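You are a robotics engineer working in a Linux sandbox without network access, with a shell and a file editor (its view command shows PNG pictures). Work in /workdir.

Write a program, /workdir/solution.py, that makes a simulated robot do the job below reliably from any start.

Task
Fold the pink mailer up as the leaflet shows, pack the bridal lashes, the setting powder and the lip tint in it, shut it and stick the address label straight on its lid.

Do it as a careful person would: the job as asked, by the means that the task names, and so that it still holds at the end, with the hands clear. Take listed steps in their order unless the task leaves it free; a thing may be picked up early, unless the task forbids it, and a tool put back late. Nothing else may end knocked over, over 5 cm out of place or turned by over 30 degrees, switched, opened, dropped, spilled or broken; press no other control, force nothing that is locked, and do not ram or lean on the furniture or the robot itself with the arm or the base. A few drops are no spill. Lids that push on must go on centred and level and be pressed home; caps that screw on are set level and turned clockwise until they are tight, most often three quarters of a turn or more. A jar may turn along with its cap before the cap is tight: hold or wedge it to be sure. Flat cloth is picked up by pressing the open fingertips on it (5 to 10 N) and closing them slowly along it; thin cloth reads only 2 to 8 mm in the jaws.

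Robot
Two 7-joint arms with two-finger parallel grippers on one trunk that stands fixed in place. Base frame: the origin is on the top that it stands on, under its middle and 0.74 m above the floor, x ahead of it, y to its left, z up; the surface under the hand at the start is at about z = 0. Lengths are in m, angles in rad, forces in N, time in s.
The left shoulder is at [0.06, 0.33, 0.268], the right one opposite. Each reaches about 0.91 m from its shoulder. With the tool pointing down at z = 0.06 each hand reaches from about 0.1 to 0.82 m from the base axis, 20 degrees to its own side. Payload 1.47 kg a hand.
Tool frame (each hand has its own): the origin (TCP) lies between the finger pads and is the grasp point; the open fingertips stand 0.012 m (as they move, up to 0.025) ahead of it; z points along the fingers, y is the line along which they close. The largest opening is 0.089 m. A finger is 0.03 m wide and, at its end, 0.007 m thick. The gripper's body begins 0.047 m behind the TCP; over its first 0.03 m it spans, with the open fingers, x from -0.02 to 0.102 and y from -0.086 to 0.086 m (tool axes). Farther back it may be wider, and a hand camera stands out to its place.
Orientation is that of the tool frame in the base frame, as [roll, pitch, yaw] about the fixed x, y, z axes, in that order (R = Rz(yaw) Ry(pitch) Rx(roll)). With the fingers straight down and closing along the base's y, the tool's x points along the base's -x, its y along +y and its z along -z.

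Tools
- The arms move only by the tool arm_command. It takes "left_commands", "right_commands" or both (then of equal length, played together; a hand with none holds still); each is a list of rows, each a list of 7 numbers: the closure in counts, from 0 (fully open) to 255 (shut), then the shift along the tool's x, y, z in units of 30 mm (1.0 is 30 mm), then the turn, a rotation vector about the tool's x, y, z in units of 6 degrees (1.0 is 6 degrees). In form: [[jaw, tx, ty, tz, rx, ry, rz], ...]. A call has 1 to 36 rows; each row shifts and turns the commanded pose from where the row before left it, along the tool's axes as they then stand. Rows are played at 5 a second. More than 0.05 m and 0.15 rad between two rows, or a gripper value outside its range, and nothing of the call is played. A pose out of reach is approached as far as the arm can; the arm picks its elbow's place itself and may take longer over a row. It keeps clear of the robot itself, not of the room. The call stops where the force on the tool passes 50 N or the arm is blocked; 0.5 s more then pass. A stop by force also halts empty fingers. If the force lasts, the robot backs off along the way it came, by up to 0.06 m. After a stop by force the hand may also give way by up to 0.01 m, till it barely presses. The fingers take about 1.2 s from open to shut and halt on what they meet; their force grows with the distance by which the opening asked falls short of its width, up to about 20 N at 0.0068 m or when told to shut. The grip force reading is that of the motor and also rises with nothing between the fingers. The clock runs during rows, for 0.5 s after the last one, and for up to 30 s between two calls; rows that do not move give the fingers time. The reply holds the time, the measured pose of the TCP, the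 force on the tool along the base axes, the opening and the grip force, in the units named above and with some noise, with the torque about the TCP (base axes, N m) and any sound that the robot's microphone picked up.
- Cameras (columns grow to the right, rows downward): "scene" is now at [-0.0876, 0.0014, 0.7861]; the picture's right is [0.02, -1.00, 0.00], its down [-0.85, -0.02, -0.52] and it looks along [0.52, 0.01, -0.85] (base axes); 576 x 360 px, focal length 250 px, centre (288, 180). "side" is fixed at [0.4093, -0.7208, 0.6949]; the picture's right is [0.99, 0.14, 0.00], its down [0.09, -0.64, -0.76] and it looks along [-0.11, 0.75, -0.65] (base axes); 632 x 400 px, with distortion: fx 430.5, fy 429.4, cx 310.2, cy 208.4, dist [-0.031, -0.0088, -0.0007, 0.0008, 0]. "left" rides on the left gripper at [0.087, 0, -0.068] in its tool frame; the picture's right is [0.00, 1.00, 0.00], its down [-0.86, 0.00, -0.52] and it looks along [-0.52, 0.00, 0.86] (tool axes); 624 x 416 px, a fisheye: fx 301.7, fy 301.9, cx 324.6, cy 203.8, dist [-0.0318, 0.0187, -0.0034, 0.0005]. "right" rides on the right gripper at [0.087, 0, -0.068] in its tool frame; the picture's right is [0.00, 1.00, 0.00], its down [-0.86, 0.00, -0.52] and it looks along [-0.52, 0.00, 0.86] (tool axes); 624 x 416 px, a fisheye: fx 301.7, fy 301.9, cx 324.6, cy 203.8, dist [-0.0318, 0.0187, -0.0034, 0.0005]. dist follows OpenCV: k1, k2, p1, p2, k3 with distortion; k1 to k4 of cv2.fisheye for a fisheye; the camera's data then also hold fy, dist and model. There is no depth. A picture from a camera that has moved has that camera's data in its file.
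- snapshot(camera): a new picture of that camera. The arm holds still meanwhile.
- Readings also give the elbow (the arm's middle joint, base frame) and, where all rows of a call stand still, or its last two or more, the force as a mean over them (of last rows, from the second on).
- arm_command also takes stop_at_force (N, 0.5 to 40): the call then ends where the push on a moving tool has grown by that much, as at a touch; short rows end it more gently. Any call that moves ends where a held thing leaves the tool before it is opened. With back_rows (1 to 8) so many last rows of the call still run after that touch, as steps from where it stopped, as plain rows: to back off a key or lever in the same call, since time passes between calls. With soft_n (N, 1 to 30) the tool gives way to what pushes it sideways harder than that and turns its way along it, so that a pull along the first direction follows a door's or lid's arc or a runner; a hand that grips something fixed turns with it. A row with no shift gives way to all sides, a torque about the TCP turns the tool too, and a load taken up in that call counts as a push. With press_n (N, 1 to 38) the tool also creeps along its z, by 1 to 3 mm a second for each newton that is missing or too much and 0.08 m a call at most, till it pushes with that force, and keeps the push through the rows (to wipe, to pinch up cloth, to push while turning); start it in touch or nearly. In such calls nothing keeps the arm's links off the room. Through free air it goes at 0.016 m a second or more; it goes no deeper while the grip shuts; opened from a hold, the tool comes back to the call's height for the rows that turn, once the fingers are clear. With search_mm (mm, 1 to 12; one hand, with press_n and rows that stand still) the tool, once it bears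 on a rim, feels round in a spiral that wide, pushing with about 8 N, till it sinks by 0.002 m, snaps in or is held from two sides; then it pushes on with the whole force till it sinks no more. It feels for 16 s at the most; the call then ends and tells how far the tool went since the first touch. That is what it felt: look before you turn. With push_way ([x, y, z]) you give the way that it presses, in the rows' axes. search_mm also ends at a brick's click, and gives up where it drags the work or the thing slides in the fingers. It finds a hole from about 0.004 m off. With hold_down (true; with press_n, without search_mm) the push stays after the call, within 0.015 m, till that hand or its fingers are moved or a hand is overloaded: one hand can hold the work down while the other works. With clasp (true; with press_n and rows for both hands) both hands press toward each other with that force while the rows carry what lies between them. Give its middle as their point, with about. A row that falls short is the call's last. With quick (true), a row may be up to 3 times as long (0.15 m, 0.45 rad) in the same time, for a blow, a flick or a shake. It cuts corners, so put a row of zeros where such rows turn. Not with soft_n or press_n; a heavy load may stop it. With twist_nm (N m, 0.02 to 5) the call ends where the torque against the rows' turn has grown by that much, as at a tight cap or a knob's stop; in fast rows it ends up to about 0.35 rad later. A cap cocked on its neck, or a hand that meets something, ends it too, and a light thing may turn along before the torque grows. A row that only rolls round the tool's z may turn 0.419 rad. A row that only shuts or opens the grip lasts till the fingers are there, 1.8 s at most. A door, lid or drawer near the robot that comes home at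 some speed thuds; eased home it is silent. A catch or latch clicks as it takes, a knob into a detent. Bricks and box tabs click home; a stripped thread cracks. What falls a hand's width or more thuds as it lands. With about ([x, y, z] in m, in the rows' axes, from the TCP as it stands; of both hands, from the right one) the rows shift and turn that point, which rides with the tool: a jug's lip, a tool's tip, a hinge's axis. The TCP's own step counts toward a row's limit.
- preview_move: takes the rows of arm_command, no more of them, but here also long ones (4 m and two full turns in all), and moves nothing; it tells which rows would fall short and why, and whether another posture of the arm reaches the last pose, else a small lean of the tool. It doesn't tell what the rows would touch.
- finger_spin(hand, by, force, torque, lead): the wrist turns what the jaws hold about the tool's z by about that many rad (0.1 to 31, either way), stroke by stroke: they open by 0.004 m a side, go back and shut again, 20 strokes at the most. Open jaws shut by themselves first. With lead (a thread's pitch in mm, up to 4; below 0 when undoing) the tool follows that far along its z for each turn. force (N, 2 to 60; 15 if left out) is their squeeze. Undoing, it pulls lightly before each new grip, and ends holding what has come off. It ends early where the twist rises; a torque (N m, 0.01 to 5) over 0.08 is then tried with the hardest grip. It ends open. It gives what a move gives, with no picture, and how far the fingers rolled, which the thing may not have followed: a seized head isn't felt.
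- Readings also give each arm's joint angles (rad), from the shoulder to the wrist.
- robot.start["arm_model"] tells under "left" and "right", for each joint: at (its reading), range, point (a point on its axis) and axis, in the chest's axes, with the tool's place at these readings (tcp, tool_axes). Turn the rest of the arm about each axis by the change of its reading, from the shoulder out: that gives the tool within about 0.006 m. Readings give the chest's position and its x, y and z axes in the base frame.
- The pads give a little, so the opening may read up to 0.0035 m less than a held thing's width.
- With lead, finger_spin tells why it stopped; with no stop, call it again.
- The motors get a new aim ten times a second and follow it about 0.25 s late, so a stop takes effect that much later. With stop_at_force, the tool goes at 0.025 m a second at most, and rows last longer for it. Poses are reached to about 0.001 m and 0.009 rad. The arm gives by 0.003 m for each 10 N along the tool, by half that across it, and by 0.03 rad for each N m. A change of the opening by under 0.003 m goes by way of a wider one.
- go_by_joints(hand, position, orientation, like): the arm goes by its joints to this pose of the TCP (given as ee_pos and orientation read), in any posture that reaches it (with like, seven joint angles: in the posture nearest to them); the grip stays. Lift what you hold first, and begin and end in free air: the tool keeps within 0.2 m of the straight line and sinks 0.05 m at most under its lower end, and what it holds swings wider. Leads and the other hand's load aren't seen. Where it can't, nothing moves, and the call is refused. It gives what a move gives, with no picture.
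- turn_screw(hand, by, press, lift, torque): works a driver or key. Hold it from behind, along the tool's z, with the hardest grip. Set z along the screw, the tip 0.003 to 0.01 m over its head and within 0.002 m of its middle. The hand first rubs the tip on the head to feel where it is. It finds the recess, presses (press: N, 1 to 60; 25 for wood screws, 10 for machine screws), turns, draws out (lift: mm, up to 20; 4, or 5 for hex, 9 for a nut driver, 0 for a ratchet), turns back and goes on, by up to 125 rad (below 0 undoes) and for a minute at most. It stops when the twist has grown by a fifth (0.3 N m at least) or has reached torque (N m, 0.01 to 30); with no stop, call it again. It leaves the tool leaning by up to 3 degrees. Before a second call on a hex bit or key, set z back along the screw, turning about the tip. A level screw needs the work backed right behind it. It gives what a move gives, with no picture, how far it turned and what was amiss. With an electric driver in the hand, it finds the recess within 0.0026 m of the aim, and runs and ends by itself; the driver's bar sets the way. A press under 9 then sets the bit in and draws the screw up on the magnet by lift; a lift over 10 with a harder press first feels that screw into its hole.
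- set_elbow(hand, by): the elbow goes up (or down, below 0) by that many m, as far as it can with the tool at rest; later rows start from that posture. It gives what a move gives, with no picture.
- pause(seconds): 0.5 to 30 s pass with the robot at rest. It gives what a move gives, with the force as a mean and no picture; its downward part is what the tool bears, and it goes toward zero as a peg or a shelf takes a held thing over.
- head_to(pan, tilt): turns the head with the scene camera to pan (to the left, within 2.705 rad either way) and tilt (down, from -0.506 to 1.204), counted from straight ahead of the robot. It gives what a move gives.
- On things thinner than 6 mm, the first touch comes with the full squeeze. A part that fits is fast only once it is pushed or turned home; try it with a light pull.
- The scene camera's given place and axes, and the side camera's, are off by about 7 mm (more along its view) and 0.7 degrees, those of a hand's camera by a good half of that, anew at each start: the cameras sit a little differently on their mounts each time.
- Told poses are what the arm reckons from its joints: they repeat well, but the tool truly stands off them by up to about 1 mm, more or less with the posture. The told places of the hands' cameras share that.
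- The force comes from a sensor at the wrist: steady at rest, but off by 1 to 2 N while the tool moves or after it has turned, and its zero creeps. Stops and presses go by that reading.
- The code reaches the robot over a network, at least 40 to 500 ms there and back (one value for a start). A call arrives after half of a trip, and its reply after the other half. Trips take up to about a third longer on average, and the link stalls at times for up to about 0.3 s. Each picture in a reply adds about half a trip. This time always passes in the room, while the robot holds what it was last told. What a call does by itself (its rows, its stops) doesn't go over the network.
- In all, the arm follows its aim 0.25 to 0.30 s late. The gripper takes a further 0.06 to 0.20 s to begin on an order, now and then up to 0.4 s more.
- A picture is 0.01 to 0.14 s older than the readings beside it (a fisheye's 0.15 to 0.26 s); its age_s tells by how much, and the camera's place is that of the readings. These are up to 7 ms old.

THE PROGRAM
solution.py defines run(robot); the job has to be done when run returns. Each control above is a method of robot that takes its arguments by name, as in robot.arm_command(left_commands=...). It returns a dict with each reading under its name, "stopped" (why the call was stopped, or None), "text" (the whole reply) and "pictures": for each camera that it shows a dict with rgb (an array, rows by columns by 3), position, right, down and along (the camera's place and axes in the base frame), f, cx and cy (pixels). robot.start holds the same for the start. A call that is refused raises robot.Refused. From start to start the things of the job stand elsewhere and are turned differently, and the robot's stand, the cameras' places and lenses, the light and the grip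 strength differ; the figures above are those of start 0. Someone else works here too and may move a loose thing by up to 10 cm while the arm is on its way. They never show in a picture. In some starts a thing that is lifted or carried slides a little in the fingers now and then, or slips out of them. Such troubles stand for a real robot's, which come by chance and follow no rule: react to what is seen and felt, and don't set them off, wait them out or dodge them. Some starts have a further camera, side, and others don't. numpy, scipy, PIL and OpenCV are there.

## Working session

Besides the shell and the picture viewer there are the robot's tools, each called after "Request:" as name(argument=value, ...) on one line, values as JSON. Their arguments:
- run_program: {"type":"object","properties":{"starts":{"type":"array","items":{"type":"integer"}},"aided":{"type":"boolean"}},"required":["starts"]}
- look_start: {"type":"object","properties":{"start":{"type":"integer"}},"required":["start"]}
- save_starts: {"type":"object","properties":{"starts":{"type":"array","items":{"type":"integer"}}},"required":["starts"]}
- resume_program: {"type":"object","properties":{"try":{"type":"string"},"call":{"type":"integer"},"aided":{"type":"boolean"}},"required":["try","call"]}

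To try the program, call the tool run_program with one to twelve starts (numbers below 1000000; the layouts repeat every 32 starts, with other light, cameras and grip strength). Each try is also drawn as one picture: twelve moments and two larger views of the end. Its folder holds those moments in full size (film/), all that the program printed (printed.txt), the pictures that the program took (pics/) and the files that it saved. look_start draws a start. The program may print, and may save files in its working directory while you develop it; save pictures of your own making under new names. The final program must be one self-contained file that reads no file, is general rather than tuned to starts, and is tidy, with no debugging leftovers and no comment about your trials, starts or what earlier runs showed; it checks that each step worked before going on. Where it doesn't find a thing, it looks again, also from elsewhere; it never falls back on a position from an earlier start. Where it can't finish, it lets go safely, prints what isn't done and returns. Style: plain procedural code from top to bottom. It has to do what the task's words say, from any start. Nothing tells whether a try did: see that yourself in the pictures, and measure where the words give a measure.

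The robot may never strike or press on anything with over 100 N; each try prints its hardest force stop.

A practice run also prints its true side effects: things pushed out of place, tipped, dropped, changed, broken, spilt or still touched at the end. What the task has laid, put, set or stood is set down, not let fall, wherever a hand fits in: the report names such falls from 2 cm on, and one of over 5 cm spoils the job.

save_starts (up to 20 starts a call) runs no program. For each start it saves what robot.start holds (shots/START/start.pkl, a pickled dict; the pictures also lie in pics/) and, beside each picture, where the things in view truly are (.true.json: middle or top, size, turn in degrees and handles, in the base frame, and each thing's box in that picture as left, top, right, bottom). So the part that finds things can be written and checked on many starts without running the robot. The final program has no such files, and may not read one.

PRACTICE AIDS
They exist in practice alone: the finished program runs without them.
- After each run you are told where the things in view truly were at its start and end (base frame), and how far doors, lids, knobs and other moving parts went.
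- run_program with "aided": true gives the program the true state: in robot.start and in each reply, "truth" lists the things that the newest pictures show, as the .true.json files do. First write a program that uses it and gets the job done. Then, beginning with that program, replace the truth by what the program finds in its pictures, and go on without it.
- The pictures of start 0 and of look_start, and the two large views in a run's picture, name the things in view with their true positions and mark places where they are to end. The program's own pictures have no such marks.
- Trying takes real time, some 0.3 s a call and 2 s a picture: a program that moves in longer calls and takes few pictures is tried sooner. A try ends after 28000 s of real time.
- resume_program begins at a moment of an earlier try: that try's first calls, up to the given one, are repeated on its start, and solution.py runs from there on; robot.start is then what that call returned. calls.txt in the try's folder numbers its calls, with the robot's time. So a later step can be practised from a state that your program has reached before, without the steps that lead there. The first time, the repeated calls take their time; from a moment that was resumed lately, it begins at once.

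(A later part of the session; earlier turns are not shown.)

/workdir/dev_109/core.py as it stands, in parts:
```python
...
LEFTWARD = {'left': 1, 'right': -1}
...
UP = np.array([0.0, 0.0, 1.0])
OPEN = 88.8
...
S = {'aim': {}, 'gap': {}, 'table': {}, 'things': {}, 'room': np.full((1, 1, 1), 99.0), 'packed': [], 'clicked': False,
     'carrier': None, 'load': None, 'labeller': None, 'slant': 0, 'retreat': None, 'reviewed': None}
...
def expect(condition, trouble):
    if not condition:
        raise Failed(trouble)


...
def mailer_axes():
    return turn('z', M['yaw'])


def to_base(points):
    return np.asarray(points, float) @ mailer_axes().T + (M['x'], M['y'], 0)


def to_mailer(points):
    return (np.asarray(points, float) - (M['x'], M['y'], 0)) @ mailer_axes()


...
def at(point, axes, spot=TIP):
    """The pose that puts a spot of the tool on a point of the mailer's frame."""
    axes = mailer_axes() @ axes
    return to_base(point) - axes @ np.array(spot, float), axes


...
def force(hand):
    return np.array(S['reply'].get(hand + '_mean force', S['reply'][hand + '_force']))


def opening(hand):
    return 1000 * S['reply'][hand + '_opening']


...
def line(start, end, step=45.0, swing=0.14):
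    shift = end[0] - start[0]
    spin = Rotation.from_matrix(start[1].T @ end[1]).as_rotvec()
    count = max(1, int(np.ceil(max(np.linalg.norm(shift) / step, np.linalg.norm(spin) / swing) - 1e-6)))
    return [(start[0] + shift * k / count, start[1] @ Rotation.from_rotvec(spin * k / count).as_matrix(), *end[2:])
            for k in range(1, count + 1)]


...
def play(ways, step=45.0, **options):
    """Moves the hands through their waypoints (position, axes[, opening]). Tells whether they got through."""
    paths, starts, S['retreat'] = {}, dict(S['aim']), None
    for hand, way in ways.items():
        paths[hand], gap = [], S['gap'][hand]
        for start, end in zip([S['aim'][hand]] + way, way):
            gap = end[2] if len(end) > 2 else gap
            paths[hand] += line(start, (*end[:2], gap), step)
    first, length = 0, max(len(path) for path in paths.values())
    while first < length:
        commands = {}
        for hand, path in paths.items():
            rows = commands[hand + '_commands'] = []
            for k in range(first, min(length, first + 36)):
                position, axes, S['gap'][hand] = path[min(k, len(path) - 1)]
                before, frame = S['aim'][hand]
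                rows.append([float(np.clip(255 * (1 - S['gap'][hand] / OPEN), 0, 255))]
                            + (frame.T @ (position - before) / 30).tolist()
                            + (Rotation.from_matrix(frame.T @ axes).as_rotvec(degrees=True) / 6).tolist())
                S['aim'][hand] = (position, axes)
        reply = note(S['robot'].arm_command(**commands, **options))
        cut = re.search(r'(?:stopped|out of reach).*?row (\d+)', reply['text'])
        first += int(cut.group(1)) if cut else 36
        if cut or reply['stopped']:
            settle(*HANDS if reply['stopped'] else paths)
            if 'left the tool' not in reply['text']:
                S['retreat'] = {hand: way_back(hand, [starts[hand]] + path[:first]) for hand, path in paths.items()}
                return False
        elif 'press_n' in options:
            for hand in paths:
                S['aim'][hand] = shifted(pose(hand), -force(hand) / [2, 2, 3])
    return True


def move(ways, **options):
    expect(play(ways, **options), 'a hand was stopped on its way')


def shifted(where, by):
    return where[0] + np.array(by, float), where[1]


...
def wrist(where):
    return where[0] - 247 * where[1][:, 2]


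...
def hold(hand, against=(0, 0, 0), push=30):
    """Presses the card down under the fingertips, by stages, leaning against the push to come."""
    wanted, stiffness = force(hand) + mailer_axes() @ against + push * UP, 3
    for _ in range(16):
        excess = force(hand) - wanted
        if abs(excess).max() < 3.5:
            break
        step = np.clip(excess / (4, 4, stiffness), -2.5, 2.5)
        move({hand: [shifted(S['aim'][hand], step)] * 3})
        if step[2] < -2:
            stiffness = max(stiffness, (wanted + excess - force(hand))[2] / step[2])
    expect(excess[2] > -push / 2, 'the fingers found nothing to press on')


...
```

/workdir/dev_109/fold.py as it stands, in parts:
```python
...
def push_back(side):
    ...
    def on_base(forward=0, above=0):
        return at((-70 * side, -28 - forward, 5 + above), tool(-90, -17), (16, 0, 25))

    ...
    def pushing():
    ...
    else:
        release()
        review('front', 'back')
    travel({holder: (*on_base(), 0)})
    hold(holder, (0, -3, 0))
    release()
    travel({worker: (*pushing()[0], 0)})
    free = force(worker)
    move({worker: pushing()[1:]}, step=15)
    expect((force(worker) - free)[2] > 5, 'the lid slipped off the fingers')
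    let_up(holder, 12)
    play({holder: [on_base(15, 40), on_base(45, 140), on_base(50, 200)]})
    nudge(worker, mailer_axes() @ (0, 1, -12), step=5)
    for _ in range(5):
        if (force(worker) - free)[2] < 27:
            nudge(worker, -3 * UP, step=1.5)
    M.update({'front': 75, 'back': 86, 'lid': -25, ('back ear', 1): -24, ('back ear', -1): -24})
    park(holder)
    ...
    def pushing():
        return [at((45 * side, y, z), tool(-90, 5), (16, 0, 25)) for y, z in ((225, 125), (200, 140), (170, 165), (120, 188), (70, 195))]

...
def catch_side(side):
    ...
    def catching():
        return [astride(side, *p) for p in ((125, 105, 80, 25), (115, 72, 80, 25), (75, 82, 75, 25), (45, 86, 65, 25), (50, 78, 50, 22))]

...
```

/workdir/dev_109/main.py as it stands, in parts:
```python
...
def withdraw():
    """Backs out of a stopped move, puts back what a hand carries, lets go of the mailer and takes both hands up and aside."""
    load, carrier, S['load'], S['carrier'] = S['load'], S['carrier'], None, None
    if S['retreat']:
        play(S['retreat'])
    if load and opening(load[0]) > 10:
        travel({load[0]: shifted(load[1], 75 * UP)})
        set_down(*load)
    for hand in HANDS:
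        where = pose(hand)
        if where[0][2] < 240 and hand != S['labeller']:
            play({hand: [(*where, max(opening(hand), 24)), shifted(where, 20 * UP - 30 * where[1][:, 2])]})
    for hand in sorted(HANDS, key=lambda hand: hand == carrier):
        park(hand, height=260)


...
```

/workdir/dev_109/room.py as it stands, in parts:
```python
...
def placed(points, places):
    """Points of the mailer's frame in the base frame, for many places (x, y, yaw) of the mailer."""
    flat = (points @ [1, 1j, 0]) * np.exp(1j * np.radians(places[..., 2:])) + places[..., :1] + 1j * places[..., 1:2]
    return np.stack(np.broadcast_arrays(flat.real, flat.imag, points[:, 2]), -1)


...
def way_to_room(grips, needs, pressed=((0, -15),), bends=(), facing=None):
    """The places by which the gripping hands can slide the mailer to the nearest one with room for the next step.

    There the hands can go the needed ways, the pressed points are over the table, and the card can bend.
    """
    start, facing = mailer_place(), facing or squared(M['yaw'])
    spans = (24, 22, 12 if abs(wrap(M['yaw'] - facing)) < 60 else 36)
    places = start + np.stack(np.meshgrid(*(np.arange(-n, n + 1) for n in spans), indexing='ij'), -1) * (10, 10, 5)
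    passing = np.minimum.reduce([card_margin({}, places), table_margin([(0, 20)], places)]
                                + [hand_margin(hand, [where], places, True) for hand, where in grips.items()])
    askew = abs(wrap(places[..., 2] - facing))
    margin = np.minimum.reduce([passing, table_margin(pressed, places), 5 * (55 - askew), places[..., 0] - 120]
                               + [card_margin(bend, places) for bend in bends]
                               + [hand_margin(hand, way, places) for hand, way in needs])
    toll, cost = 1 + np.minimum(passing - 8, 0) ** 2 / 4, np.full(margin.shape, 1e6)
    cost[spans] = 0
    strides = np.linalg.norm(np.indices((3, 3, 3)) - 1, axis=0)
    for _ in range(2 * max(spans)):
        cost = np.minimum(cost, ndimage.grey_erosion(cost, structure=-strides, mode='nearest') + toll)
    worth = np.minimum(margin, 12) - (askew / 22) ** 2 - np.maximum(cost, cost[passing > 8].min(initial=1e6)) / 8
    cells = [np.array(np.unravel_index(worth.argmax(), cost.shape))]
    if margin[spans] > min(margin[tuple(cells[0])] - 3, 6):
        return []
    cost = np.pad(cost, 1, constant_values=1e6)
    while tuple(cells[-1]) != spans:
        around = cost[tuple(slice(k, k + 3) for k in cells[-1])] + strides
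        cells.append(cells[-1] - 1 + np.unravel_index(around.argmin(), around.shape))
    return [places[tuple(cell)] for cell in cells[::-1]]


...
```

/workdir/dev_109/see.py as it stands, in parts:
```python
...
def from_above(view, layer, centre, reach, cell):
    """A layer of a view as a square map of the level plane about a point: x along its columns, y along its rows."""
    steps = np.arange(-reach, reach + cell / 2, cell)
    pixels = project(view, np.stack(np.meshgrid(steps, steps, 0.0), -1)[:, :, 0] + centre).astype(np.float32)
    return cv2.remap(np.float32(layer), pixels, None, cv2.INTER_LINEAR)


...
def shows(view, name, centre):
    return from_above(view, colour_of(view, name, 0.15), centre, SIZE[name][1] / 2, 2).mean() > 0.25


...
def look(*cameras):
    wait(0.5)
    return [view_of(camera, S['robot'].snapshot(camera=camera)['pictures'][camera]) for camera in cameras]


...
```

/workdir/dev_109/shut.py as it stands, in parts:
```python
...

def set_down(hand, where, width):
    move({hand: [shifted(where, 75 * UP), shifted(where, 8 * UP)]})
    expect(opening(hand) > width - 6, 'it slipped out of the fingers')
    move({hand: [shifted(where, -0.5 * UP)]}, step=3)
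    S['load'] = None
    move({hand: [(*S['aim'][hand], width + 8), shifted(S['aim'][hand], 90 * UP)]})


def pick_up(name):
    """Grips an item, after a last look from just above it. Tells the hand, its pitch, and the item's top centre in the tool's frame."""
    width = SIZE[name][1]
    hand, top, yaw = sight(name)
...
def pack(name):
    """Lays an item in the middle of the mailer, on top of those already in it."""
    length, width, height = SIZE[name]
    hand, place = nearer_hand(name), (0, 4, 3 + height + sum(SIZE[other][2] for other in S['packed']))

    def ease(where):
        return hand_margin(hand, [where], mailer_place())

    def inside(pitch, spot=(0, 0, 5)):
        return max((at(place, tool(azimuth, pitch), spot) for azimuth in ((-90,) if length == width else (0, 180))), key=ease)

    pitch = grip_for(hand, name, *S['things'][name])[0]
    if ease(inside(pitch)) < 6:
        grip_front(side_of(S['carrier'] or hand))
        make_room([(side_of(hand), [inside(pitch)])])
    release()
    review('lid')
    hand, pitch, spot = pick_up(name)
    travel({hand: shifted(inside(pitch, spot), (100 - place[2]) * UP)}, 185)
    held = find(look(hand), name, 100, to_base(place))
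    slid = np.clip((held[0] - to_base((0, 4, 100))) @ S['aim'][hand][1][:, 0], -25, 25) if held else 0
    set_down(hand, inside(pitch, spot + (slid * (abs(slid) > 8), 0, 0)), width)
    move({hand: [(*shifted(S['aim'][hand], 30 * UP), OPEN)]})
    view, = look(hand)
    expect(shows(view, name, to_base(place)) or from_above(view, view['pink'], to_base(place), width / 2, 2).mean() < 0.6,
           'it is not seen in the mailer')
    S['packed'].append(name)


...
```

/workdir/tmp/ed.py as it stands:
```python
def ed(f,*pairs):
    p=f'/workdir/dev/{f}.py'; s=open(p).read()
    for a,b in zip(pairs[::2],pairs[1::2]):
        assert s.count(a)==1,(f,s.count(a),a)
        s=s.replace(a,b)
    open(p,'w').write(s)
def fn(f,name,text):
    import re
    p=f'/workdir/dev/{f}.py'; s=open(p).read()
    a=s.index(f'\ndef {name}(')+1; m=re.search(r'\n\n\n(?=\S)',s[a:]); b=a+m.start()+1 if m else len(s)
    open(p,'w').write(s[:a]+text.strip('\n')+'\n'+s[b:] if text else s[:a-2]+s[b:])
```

```bash
cd /workdir; sed -n '46,64p;155,165p' dev/see.py; cat > tmp/e.py <<'E'
exec(open('tmp/ed.py').read())
ed('core',"""    first, length = 0, max(len(path) for path in paths.values())
    while first < length:
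""","""    first = 0
    while first < (length := max(len(path) for path in paths.values())):
""","""                return False
        elif 'press_n'""","""                return False
            for hand, path in paths.items():
                path[first:first + 1] = [where for end in path[first:first + 1] for where in line(S['aim'][hand], end)]
        elif 'press_n'""",
"""    wanted, stiffness = force(hand) + mailer_axes() @ against + push * UP, 3""","""    wanted, stiffness = np.clip(force(hand), -3, 3) + mailer_axes() @ against + push * UP, 3""")
ed('room',"""    toll, cost = 1 +""","""    # An arm that works far across the body may wind up at the shoulder.
    worker, way = needs[0]
    across = (-LEFTWARD[worker] * placed(to_mailer([wrist(where) for where in way]), places)[..., 1]).max(-1)
    margin = np.minimum(margin, 12) - np.interp(across, (10, 70), (0, 7))
    toll, cost = 1 +""","worth = np.minimum(margin, 12) - ","worth = margin - ")
ed('fold',"((125, 105, 80, 25), (115, 72, 80, 25), (75, 82, 75, 25)","((185, 85, 80, 25), (115, 76, 80, 25), (75, 82, 75, 25)",
"return at((-70 * side, -28 - forward, 5 + above)","return at((-70 * side, -31 - forward, 5 + above)",
"""    move({worker: pushing()[1:]}, step=15)
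""","""    move({worker: pushing()[1:-2]}, step=15)
    move({worker: pushing()[-2:], holder: [shifted(S['aim'][holder], 4 * UP)]}, step=8)
""")
fn('shut','set_down','''
def set_down(hand, where, width):
    """Lowers what a hand carries onto a place and lets go. Tells whether it stayed in the fingers till then."""
    for height, step in ((75, 45), (8, 45), (-0.5, 3)):
        kept = opening(hand) > width - 6
        if kept:
            move({hand: [shifted(where, height * UP)]}, step=step)
    S['load'] = None
    move({hand: [(*S['aim'][hand], width + 8), shifted(where, 90 * UP), (*shifted(where, 120 * UP), OPEN)]})
    return kept
''')
ed('shut',"""    set_down(hand, inside(pitch, spot + (slid * (abs(slid) > 8), 0, 0)), width)
    move({hand: [(*shifted(S['aim'][hand], 30 * UP), OPEN)]})
    view, = look(hand)
    expect(shows(view, name, to_base(place)) or from_above(view, view['pink'], to_base(place), width / 2, 2).mean() < 0.6,
           'it is not seen in the mailer')
""","""    kept = set_down(hand, inside(pitch, spot + (slid * (abs(slid) > 8), 0, 0)), width)
    view, = look(hand)
    seen = any(shows(view, name, to_base(np.add(place, (x, 0, 0)))) for x in (-40, 0, 40))
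    expect(seen or kept and from_above(view, view['pink'], to_base(place), width / 2, 2).mean() < 0.6, 'it is not seen in the mailer')
""")
E
python3 tmp/e.py; python3 --version; python3 dev/mk.py; W=460 tmp/dd.sh 9 11 19 16 30 0
```

```text
def view_of(camera, picture):
    """A picture with its redness, blueness and brightness against the table's green, and how pink each pixel is."""
    logs = np.log(cv2.GaussianBlur(picture['rgb'].astype(np.float32), (0, 0), 0.7) + 8)
    red, blue, light = logs[..., 0] - logs[..., 1], logs[..., 2] - logs[..., 1], logs[..., 1]
    if camera not in S['table']:
        greenish = (light > 4.3) & (np.maximum(red, blue) < 0.04) & (red + blue < -0.12)
        counts, reds, blues = np.histogram2d(red[greenish], blue[greenish], 100, [(-0.4, 0.1)] * 2)
        peak = np.unravel_index(cv2.GaussianBlur(counts, (0, 0), 2).argmax(), counts.shape)
        S['table'][camera] = float(reds[peak[0]]), float(blues[peak[1]]), float(np.percentile(light[greenish], 70))
    red, blue, light = (layer - table for layer, table in zip((red, blue, light), S['table'][camera]))
    pinkness = np.minimum(red / 0.44, (red + 2 * blue) / 0.74)
    ground = (light > -1.45) & ((pinkness < 0.14) | (blue < 0.02) & (red < 0.26))
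    known = cv2.morphologyEx(np.uint8(ground | (pinkness > 0.7) & (light + red > -1.3)), cv2.MORPH_OPEN, np.ones((2, 2)))
    known = cv2.morphologyEx(known, cv2.MORPH_CLOSE, np.ones((7, 7)))
    if camera in HANDS:
        known[int(picture['cy'] + 0.55 * picture['f']):] = 0
    return dict(picture, camera=camera, red=red, blue=blue, light=light, known=np.float32(known),
                pink=np.clip((pinkness - 0.25) / 0.5, 0, 1), green=(light > -1.45) & (np.hypot(red, blue) < 0.08))

def colour_of(view, name, slack):
    red, blue, light = view['red'], view['blue'], view['light']
    return np.uint8({POWDER: (light < 1.2 * slack - 0.6) & (red > 0) & (red < 0.42 + slack / 2) & (blue < 0.3),
                     LASHES: (red < slack / 3 - 0.12) & (blue > -0.05) & (blue < 0.24),
                     TINT: (red > 0.15) & (blue > 0.3 - slack / 3) & (blue > 0.8 * red),
                     LABEL: (light > -0.1 - slack) & (red + blue > 0.1) & (red > -0.05) & (red < 0.29)}[name])


def shows(view, name, centre):
    return from_above(view, colour_of(view, name, 0.15), centre, SIZE[name][1] / 2, 2).mean() > 0.25

Python 3.13.15
9 edge inf t727 lift_l[168,-146,-94:6] lever_[268,-76,-104:12] push_b[238,-76,-119:6] fold_e[318,124,-89:3]{r0.5j73 r0.4j74 r0.0room5} right_[288,54,-134:12] raise_[368,84,-104:10] fold_e[358,84,-94:12] raise_[428,214,-109:11] fold_w[308,74,-104:12] fold_w[318,74,-89:12] bend_t[328,84,-99:12] close_[318,34,-89:11] presen[268,-36,31:12] 
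     l.roll_s351:j7=196 l.bend_t142:j5=171,jump=94 l.bend_t145:j3=282,j4=180,jump=451 l.let_go16:j3=1593,j4=1015,j5=1373,j7=2192,jump=2504
11 edge inf t733 lift_l[146,-144,-89:1]{l1.0reach1 r0.1room2 card7} lever_[256,-84,-104:3]{card4 r2.0reach4 r4.0room9} push_b[216,-74,-119:-1]{card-1 r0.18room1 r3.0tw5} fold_e[296,116,-94:0]{r0.6reach-0 r0.5j70 r0.0room0} right_[286,56,-134:12] raise_[346,76,-99:7] fold_e[336,76,-99:12] raise_[406,256,-104:12] fold_w[286,36,-104:11] fold_w[8] bend_t[346,176,-89:12] close_[246,-34,-84:12] presen[236,-14,36:11 c79] 
     l.roll_s351:j7=197 l.bend_t142:jump=62 l.bend_t145:jump=75
19 edge inf t729 lift_l[201,84,-50:0]{r1.0room-1 l0.1room-1 card-1} lever_[261,84,-75:5] push_b[221,74,-75:-4]{l3.0reach-4 l0.20room-3 r1.1room-2} fold_e[311,-116,-85:0]{l0.5j70 l0.4j71 l0.0room4} right_[271,-66,-45:12] raise_[371,-86,-75:11] fold_e[371,-106,-90:12] raise_[411,-246,-75:11] pack[371,-26,-85:10] fold_w[281,-16,-75:12] fold_w[271,-16,-85:12] bend_t[301,-56,-75:11] close_[291,-26,-90:12] presen[251,64,45:10] 
     l.make_r177:j4=179 l.let_go16:j4=179 r.push_b240:post:1 r.roll_s351:j7=197 r.bend_t145:jump=65
16 edge inf t743 lift_l[160,55,-60:7] lever_[250,75,-75:6] push_b[210,75,-60:-6]{card-6 l0.18room-2 l3.0tw3} fold_e[330,285,-95:-1]{l0.0room-2 l0.1room1 l0.4reach5} right_[220,65,-50:12] raise_[340,275,-95:10] fold_e[310,95,-80:6] raise_[330,95,-100:10] fold_w[260,55,-80:12] fold_w[240,35,-90:12] bend_t[330,-135,-85:12] close_[250,25,-100:12] presen[250,55,45:10] 
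     r.park10:j3=161 r.park10:j3=161 r.park10:j3=154 r.bend_t142:jump=71 r.bend_t145:jump=124
30 edge 485 t531 lever_[369,-34,83:12] push_b[389,-14,78:5] fold_e[439,36,83:12] right_[10] raise_[12] fold_e[429,-64,68:12] raise_[12] fold_w[449,-94,93:12] fold_w[449,-154,83:12] bend_t[449,-94,88:12] close_[419,-94,88:12] presen[359,-44,113:12] 
    
0 edge 485 t527 lever_[374,50,89:12] push_b[384,60,94:5] fold_e[414,110,79:12] right_[414,70,99:12] raise_[12] fold_e[444,60,79:12] raise_[12] fold_w[444,60,99:12] fold_w[454,20,79:12] bend_t[12] close_[424,20,89:12] presen[374,70,109:12] 
    
```

```bash
cd /workdir && wc -l dev/*.py && cat dev/core.py
```

```text
   26 dev/arm.py
  325 dev/core.py
  102 dev/dbg.py
  130 dev/dry.py
  378 dev/fold.py
   63 dev/main.py
   18 dev/mk.py
   13 dev/off.py
  179 dev/room.py
  249 dev/see.py
  295 dev/shut.py
   46 dev/vis.py
 1824 total
import re
from collections import defaultdict
from contextlib import suppress

import cv2
import numpy as np
from scipy import ndimage
from scipy.spatial.transform import Rotation

HANDS = ('left', 'right')
SIDES = (1, -1)
LEFTWARD = {'left': 1, 'right': -1}
SHOULDER = {'left': np.array([60.0, 330.0, 268.0]), 'right': np.array([60.0, -330.0, 268.0])}
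FINGERS_DOWN = np.diag([1.0, -1.0, -1.0])
UP = np.array([0.0, 0.0, 1.0])
OPEN = 88.8
TIP = (0, 0, 25)
ROOM_CORNER = np.array([-500, -800, 0])
FRONT_CREASE, BACK_CREASE = np.array([0, -51.5, 1.5]), np.array([0, 51.5, 1.5])
# Balls that cover a hand: centre in the tool's frame, radius, and the share of the opening by which each moves aside.
HAND_BALLS = np.array([(0, 0, 8, 20, 0.4), (0, 0, 8, 20, -0.4), (0, 30, -35, 25, 0.3), (0, -30, -35, 25, -0.3), (0, 0, -75, 52, 0),
                       (-35, 0, -100, 30, 0), (89, 0, -80, 28, 0), (0, 0, -160, 45, 0), (0, 0, -240, 55, 0)])
POWDER, LASHES, TINT, LABEL = 'setting powder', 'bridal lashes', 'lip tint', 'address label'
SIZE = {POWDER: (56, 56, 17), LASHES: (100, 50, 17), TINT: (105, 24, 19), LABEL: (89, 44, 0)}
TOP = {POWDER: 21, LASHES: 21, TINT: 23, LABEL: 76}

S = {'aim': {}, 'gap': {}, 'table': {}, 'things': {}, 'room': np.full((1, 1, 1), 99.0), 'packed': [], 'clicked': False,
     'carrier': None, 'load': None, 'labeller': None, 'slant': 0, 'retreat': None, 'reviewed': None}
M = defaultdict(float)


class Failed(Exception):
    pass


def expect(condition, trouble):
    if not condition:
        raise Failed(trouble)


# ---------------------------------------------------------------- geometry

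def turn(axis, degrees):
    if isinstance(axis, str):
        axis = np.eye(3)['xyz'.index(axis)]
    return cv2.Rodrigues(np.radians(degrees) * np.array(axis, float))[0]


def heading(degrees):
    return np.array([np.cos(np.radians(degrees)), np.sin(np.radians(degrees)), 0.0])


def bearing(vector):
    return np.degrees(np.arctan2(vector[..., 1], vector[..., 0]))


def wrap(degrees, period=360):
    return (degrees + period / 2) % period - period / 2


def mailer_place():
    return np.array([M['x'], M['y'], M['yaw']])


def mailer_axes():
    return turn('z', M['yaw'])


def to_base(points):
    return np.asarray(points, float) @ mailer_axes().T + (M['x'], M['y'], 0)


def to_mailer(points):
    return (np.asarray(points, float) - (M['x'], M['y'], 0)) @ mailer_axes()


def squared(yaw):
    """The nearest yaw at which the mailer lies square across the robot's front."""
    return yaw - wrap(yaw - 90, 180)


def hand_on(side):
    """The hand on the mailer's right (+1) or left (-1)."""
    return 'left' if side * heading(M['yaw'])[1] > 0 else 'right'


def side_of(hand):
    return 1 if hand_on(1) == hand else -1


def partner(hand):
    return HANDS[hand == 'left']


def nearer_hand(name):
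    return HANDS[int(S['things'][name][0][1] < 0)]


def tool(azimuth, pitch=0, roll=0):
    """Tool axes with the camera toward the azimuth; pitch swings the fingers that way, roll to its left."""
    return turn('z', azimuth) @ FINGERS_DOWN @ turn('y', pitch) @ turn('x', roll)


def at(point, axes, spot=TIP):
    """The pose that puts a spot of the tool on a point of the mailer's frame."""
    axes = mailer_axes() @ axes
    return to_base(point) - axes @ np.array(spot, float), axes


def swung(where, pivot, axis, degrees):
    """A pose turned about an axis of the mailer's frame."""
    rotation = mailer_axes() @ turn(axis, degrees) @ mailer_axes().T
    return to_base(pivot) + rotation @ (where[0] - to_base(pivot)), rotation @ where[1]


def ahead(gap):
    """How far the fingertips stand ahead of the TCP at an opening."""
    return np.sqrt(55 ** 2 - (gap / 2 - 9) ** 2) - 29.3


# ---------------------------------------------------------------- motion

def note(reply):
    S['reply'] = reply
    S['clicked'] |= 'click' in reply.get('text', '')
    return reply


def pose(hand):
    reply = S['reply']
    return 1000 * np.array(reply[hand + '_ee_pos']), Rotation.from_euler('xyz', reply[hand + '_orientation']).as_matrix()


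def force(hand):
    return np.array(S['reply'].get(hand + '_mean force', S['reply'][hand + '_force']))


def opening(hand):
    return 1000 * S['reply'][hand + '_opening']


def wait(seconds):
    note(S['robot'].pause(seconds=seconds))


def line(start, end, step=45.0, swing=0.14):
    shift = end[0] - start[0]
    spin = Rotation.from_matrix(start[1].T @ end[1]).as_rotvec()
    count = max(1, int(np.ceil(max(np.linalg.norm(shift) / step, np.linalg.norm(spin) / swing) - 1e-6)))
    return [(start[0] + shift * k / count, start[1] @ Rotation.from_rotvec(spin * k / count).as_matrix(), *end[2:])
            for k in range(1, count + 1)]


def way_back(hand, path):
    """The way that a stopped hand came, backward from where it stands."""
    reached = np.argmin([abs(balls(where[:2]) - balls(pose(hand))).sum() for where in path])
    return path[:max(reached, 1)][::-1]


def play(ways, step=45.0, **options):
    """Moves the hands through their waypoints (position, axes[, opening]). Tells whether they got through."""
    paths, starts, S['retreat'] = {}, dict(S['aim']), None
    for hand, way in ways.items():
        paths[hand], gap = [], S['gap'][hand]
        for start, end in zip([S['aim'][hand]] + way, way):
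            gap = end[2] if len(end) > 2 else gap
            paths[hand] += line(start, (*end[:2], gap), step)
    first = 0
    while first < (length := max(len(path) for path in paths.values())):
        commands = {}
        for hand, path in paths.items():
            rows = commands[hand + '_commands'] = []
            for k in range(first, min(length, first + 36)):
                position, axes, S['gap'][hand] = path[min(k, len(path) - 1)]
                before, frame = S['aim'][hand]
                rows.append([float(np.clip(255 * (1 - S['gap'][hand] / OPEN), 0, 255))]
                            + (frame.T @ (position - before) / 30).tolist()
                            + (Rotation.from_matrix(frame.T @ axes).as_rotvec(degrees=True) / 6).tolist())
                S['aim'][hand] = (position, axes)
        reply = note(S['robot'].arm_command(**commands, **options))
        cut = re.search(r'(?:stopped|out of reach).*?row (\d+)', reply['text'])
        first += int(cut.group(1)) if cut else 36
        if cut or reply['stopped']:
            settle(*HANDS if reply['stopped'] else paths)
            if 'left the tool' not in reply['text']:
                S['retreat'] = {hand: way_back(hand, [starts[hand]] + path[:first]) for hand, path in paths.items()}
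                return False
            for hand, path in paths.items():
                path[first:first + 1] = [where for end in path[first:first + 1] for where in line(S['aim'][hand], end)]
        elif 'press_n' in options:
            for hand in paths:
                S['aim'][hand] = shifted(pose(hand), -force(hand) / [2, 2, 3])
    return True


def move(ways, **options):
    expect(play(ways, **options), 'a hand was stopped on its way')


def shifted(where, by):
    return where[0] + np.array(by, float), where[1]


def nudge(hand, by, **options):
    return play({hand: [shifted(S['aim'][hand], by)]}, **options)


def settle(*hands):
    """Takes the measured pose of hands in free air as their aim."""
    for hand in hands:
        S['aim'][hand] = pose(hand)


def wrist(where):
    return where[0] - 247 * where[1][:, 2]


def twist_and_lean(hand, where):
    """Splits an attitude into a turn about the vertical, within the wrist's range, and a lean."""
    along = where[1][:, 2]
    axis = np.cross(-UP, along)
    lean = axis / (np.linalg.norm(axis) + 1e-12) * np.arccos(np.clip(-along[2], -1, 1))
    ways = [where[0] - SHOULDER[hand], wrist(where) - SHOULDER[hand], Rotation.from_rotvec(-lean).apply(where[1][:, 0])]
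    return np.unwrap(bearing(np.array(ways)) + (0, 17 * LEFTWARD[hand], 0), period=360)[-1], lean


def balls(where):
    return where[0] + (HAND_BALLS[:, :3] + HAND_BALLS[:, 4:] * (0, sum(where[2:]), 0)) @ where[1].T


def clearance(points):
    return ndimage.map_coordinates(S['room'], np.moveaxis(points - ROOM_CORNER, -1, 0) / 10, order=1, mode='nearest')


def spare_reach(hand, wrists):
    distance = np.linalg.norm(wrists - SHOULDER[hand], axis=-1)
    apart = np.linalg.norm((wrists - SHOULDER[partner(hand)])[..., :2], axis=-1)
    return np.minimum.reduce([distance - 222, 655 - distance, apart - 240])


def spare(hand, where):
    return min(spare_reach(hand, wrist(where)), *clearance(balls(where)) - HAND_BALLS[:, 3])


def clear_of(other, where):
    """The pose, shifted level as far as it takes to keep clear of the other hand."""
    away = (balls(where) - balls(other)).mean(0) * [1, 1, 0]
    for shift in range(0, 150, 5):
        moved = shifted(where, shift * away / np.linalg.norm(away))
        if (np.linalg.norm(balls(moved)[:, None] - balls(other), axis=2) - HAND_BALLS[:, 3] - HAND_BALLS[:, 3:4]).min() > 25:
            break
    return moved


def route(hand, goal, height, other=None):
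    """Waypoints up to a height that clears the mailer, across round the arm's own base, and down to the goal."""
    start, foot = S['aim'][hand], SHOULDER[hand] * [1, 1, 0]
    ends = [np.hstack([where[0] - foot, bearing(where[0] - foot), *twist_and_lean(hand, where)]) for where in (start, goal)]
    wound = ends[0][3] + LEFTWARD[hand] * np.clip(np.degrees(S['reply'][hand + '_joint angles'][6]), -90, 90)
    ends[0][4] = wound + wrap(ends[0][4] - wound)
    change, nearest = ends[1] - ends[0], min(225, *(np.hypot(*end[:2]) for end in ends))
    count = max(np.linalg.norm(change[:3]) / 42, abs(change[3]) / 10, np.linalg.norm([np.radians(change[4]), *change[5:]]) / 0.13)
    card = to_base(np.vstack([outline[1] for outline in folded(M).values()]))
    across = []
    for x, y, z, way, twist, *lean in np.linspace(*ends, 2 + int(count)):
        where = foot + max(np.hypot(x, y), nearest) * heading(way) + z * UP, Rotation.from_rotvec(lean).as_matrix() @ tool(twist)
        for centre, radius in zip(balls(where), HAND_BALLS[:, 3] + 10):
            under = card[np.linalg.norm((card - centre)[:, :2], axis=1) < radius, 2]
            height = max(height, under.max(initial=0) + radius + z - centre[2])
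        across.append(where)
    across = [(np.maximum(position, (-np.inf, -np.inf, height)), axes) for position, axes in across]
    for k, where in enumerate(across[1:-1], 1):
        out = heading(bearing(where[0] - foot))
        where = shifted(where, out * max(range(-120, 81, 10), key=lambda by: min(spare(hand, shifted(where, by * out)), 15) - abs(by) / 8))
        across[k] = clear_of(other, where) if other else where
    return across[:1] + [(*where, *goal[2:]) for where in across[1:]] + [goal]


def elbow_swing(hand):
    """How far the elbow stands off the upright plane through shoulder and wrist."""
    return abs((1000 * np.array(S['reply'][hand + '_elbow']) - SHOULDER[hand]) @ heading(bearing(wrist(pose(hand)) - SHOULDER[hand]) + 90))


def travel(goals, height=130):
    idle = [S['aim'][hand] for hand in HANDS if hand not in goals]
    done = play({hand: route(hand, goal, height, *idle) for hand, goal in goals.items()})
    settle(*goals)
    expect(done, 'an arm could not get to its place')
    for hand in goals:
        if elbow_swing(hand) > 130 and abs(S['reply'][hand + '_joint angles'][2]) < 1.4:
            note(S['robot'].set_elbow(hand=hand, by=0.15))


def straighten(hand):
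    """Untwists an arm whose upper link has wound round on the way."""
    joints = S['reply'][hand + '_joint angles']
    if abs(joints[2]) > 0.6 or elbow_swing(hand) > 80:
        position, axes = pose(hand)
        radial = np.radians(bearing(wrist((position, axes)) - SHOULDER[hand]))
        twist, mirror = radial - np.radians(twist_and_lean(hand, (position, axes))[0]), -LEFTWARD[hand]
        like = [mirror * radial, joints[1] * np.cos(joints[2]), 0, joints[3], 0, joints[5], mirror * twist]
        with suppress(S['robot'].Refused):
            note(S['robot'].go_by_joints(hand=hand, position=(position / 1000).tolist(), like=like,
                                         orientation=Rotation.from_matrix(axes).as_euler('xyz').tolist()))
        settle(hand)


def hold(hand, against=(0, 0, 0), push=30):
    """Presses the card down under the fingertips, by stages, leaning against the push to come."""
    wanted, stiffness = np.clip(force(hand), -3, 3) + mailer_axes() @ against + push * UP, 3
    for _ in range(16):
        excess = force(hand) - wanted
        if abs(excess).max() < 3.5:
            break
        step = np.clip(excess / (4, 4, stiffness), -2.5, 2.5)
        move({hand: [shifted(S['aim'][hand], step)] * 3})
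        if step[2] < -2:
            stiffness = max(stiffness, (wanted + excess - force(hand))[2] / step[2])
    expect(excess[2] > -push / 2, 'the fingers found nothing to press on')


def let_up(hand, by=20):
    play({hand: [shifted(pose(hand), UP * by)]})
    settle(hand)
```

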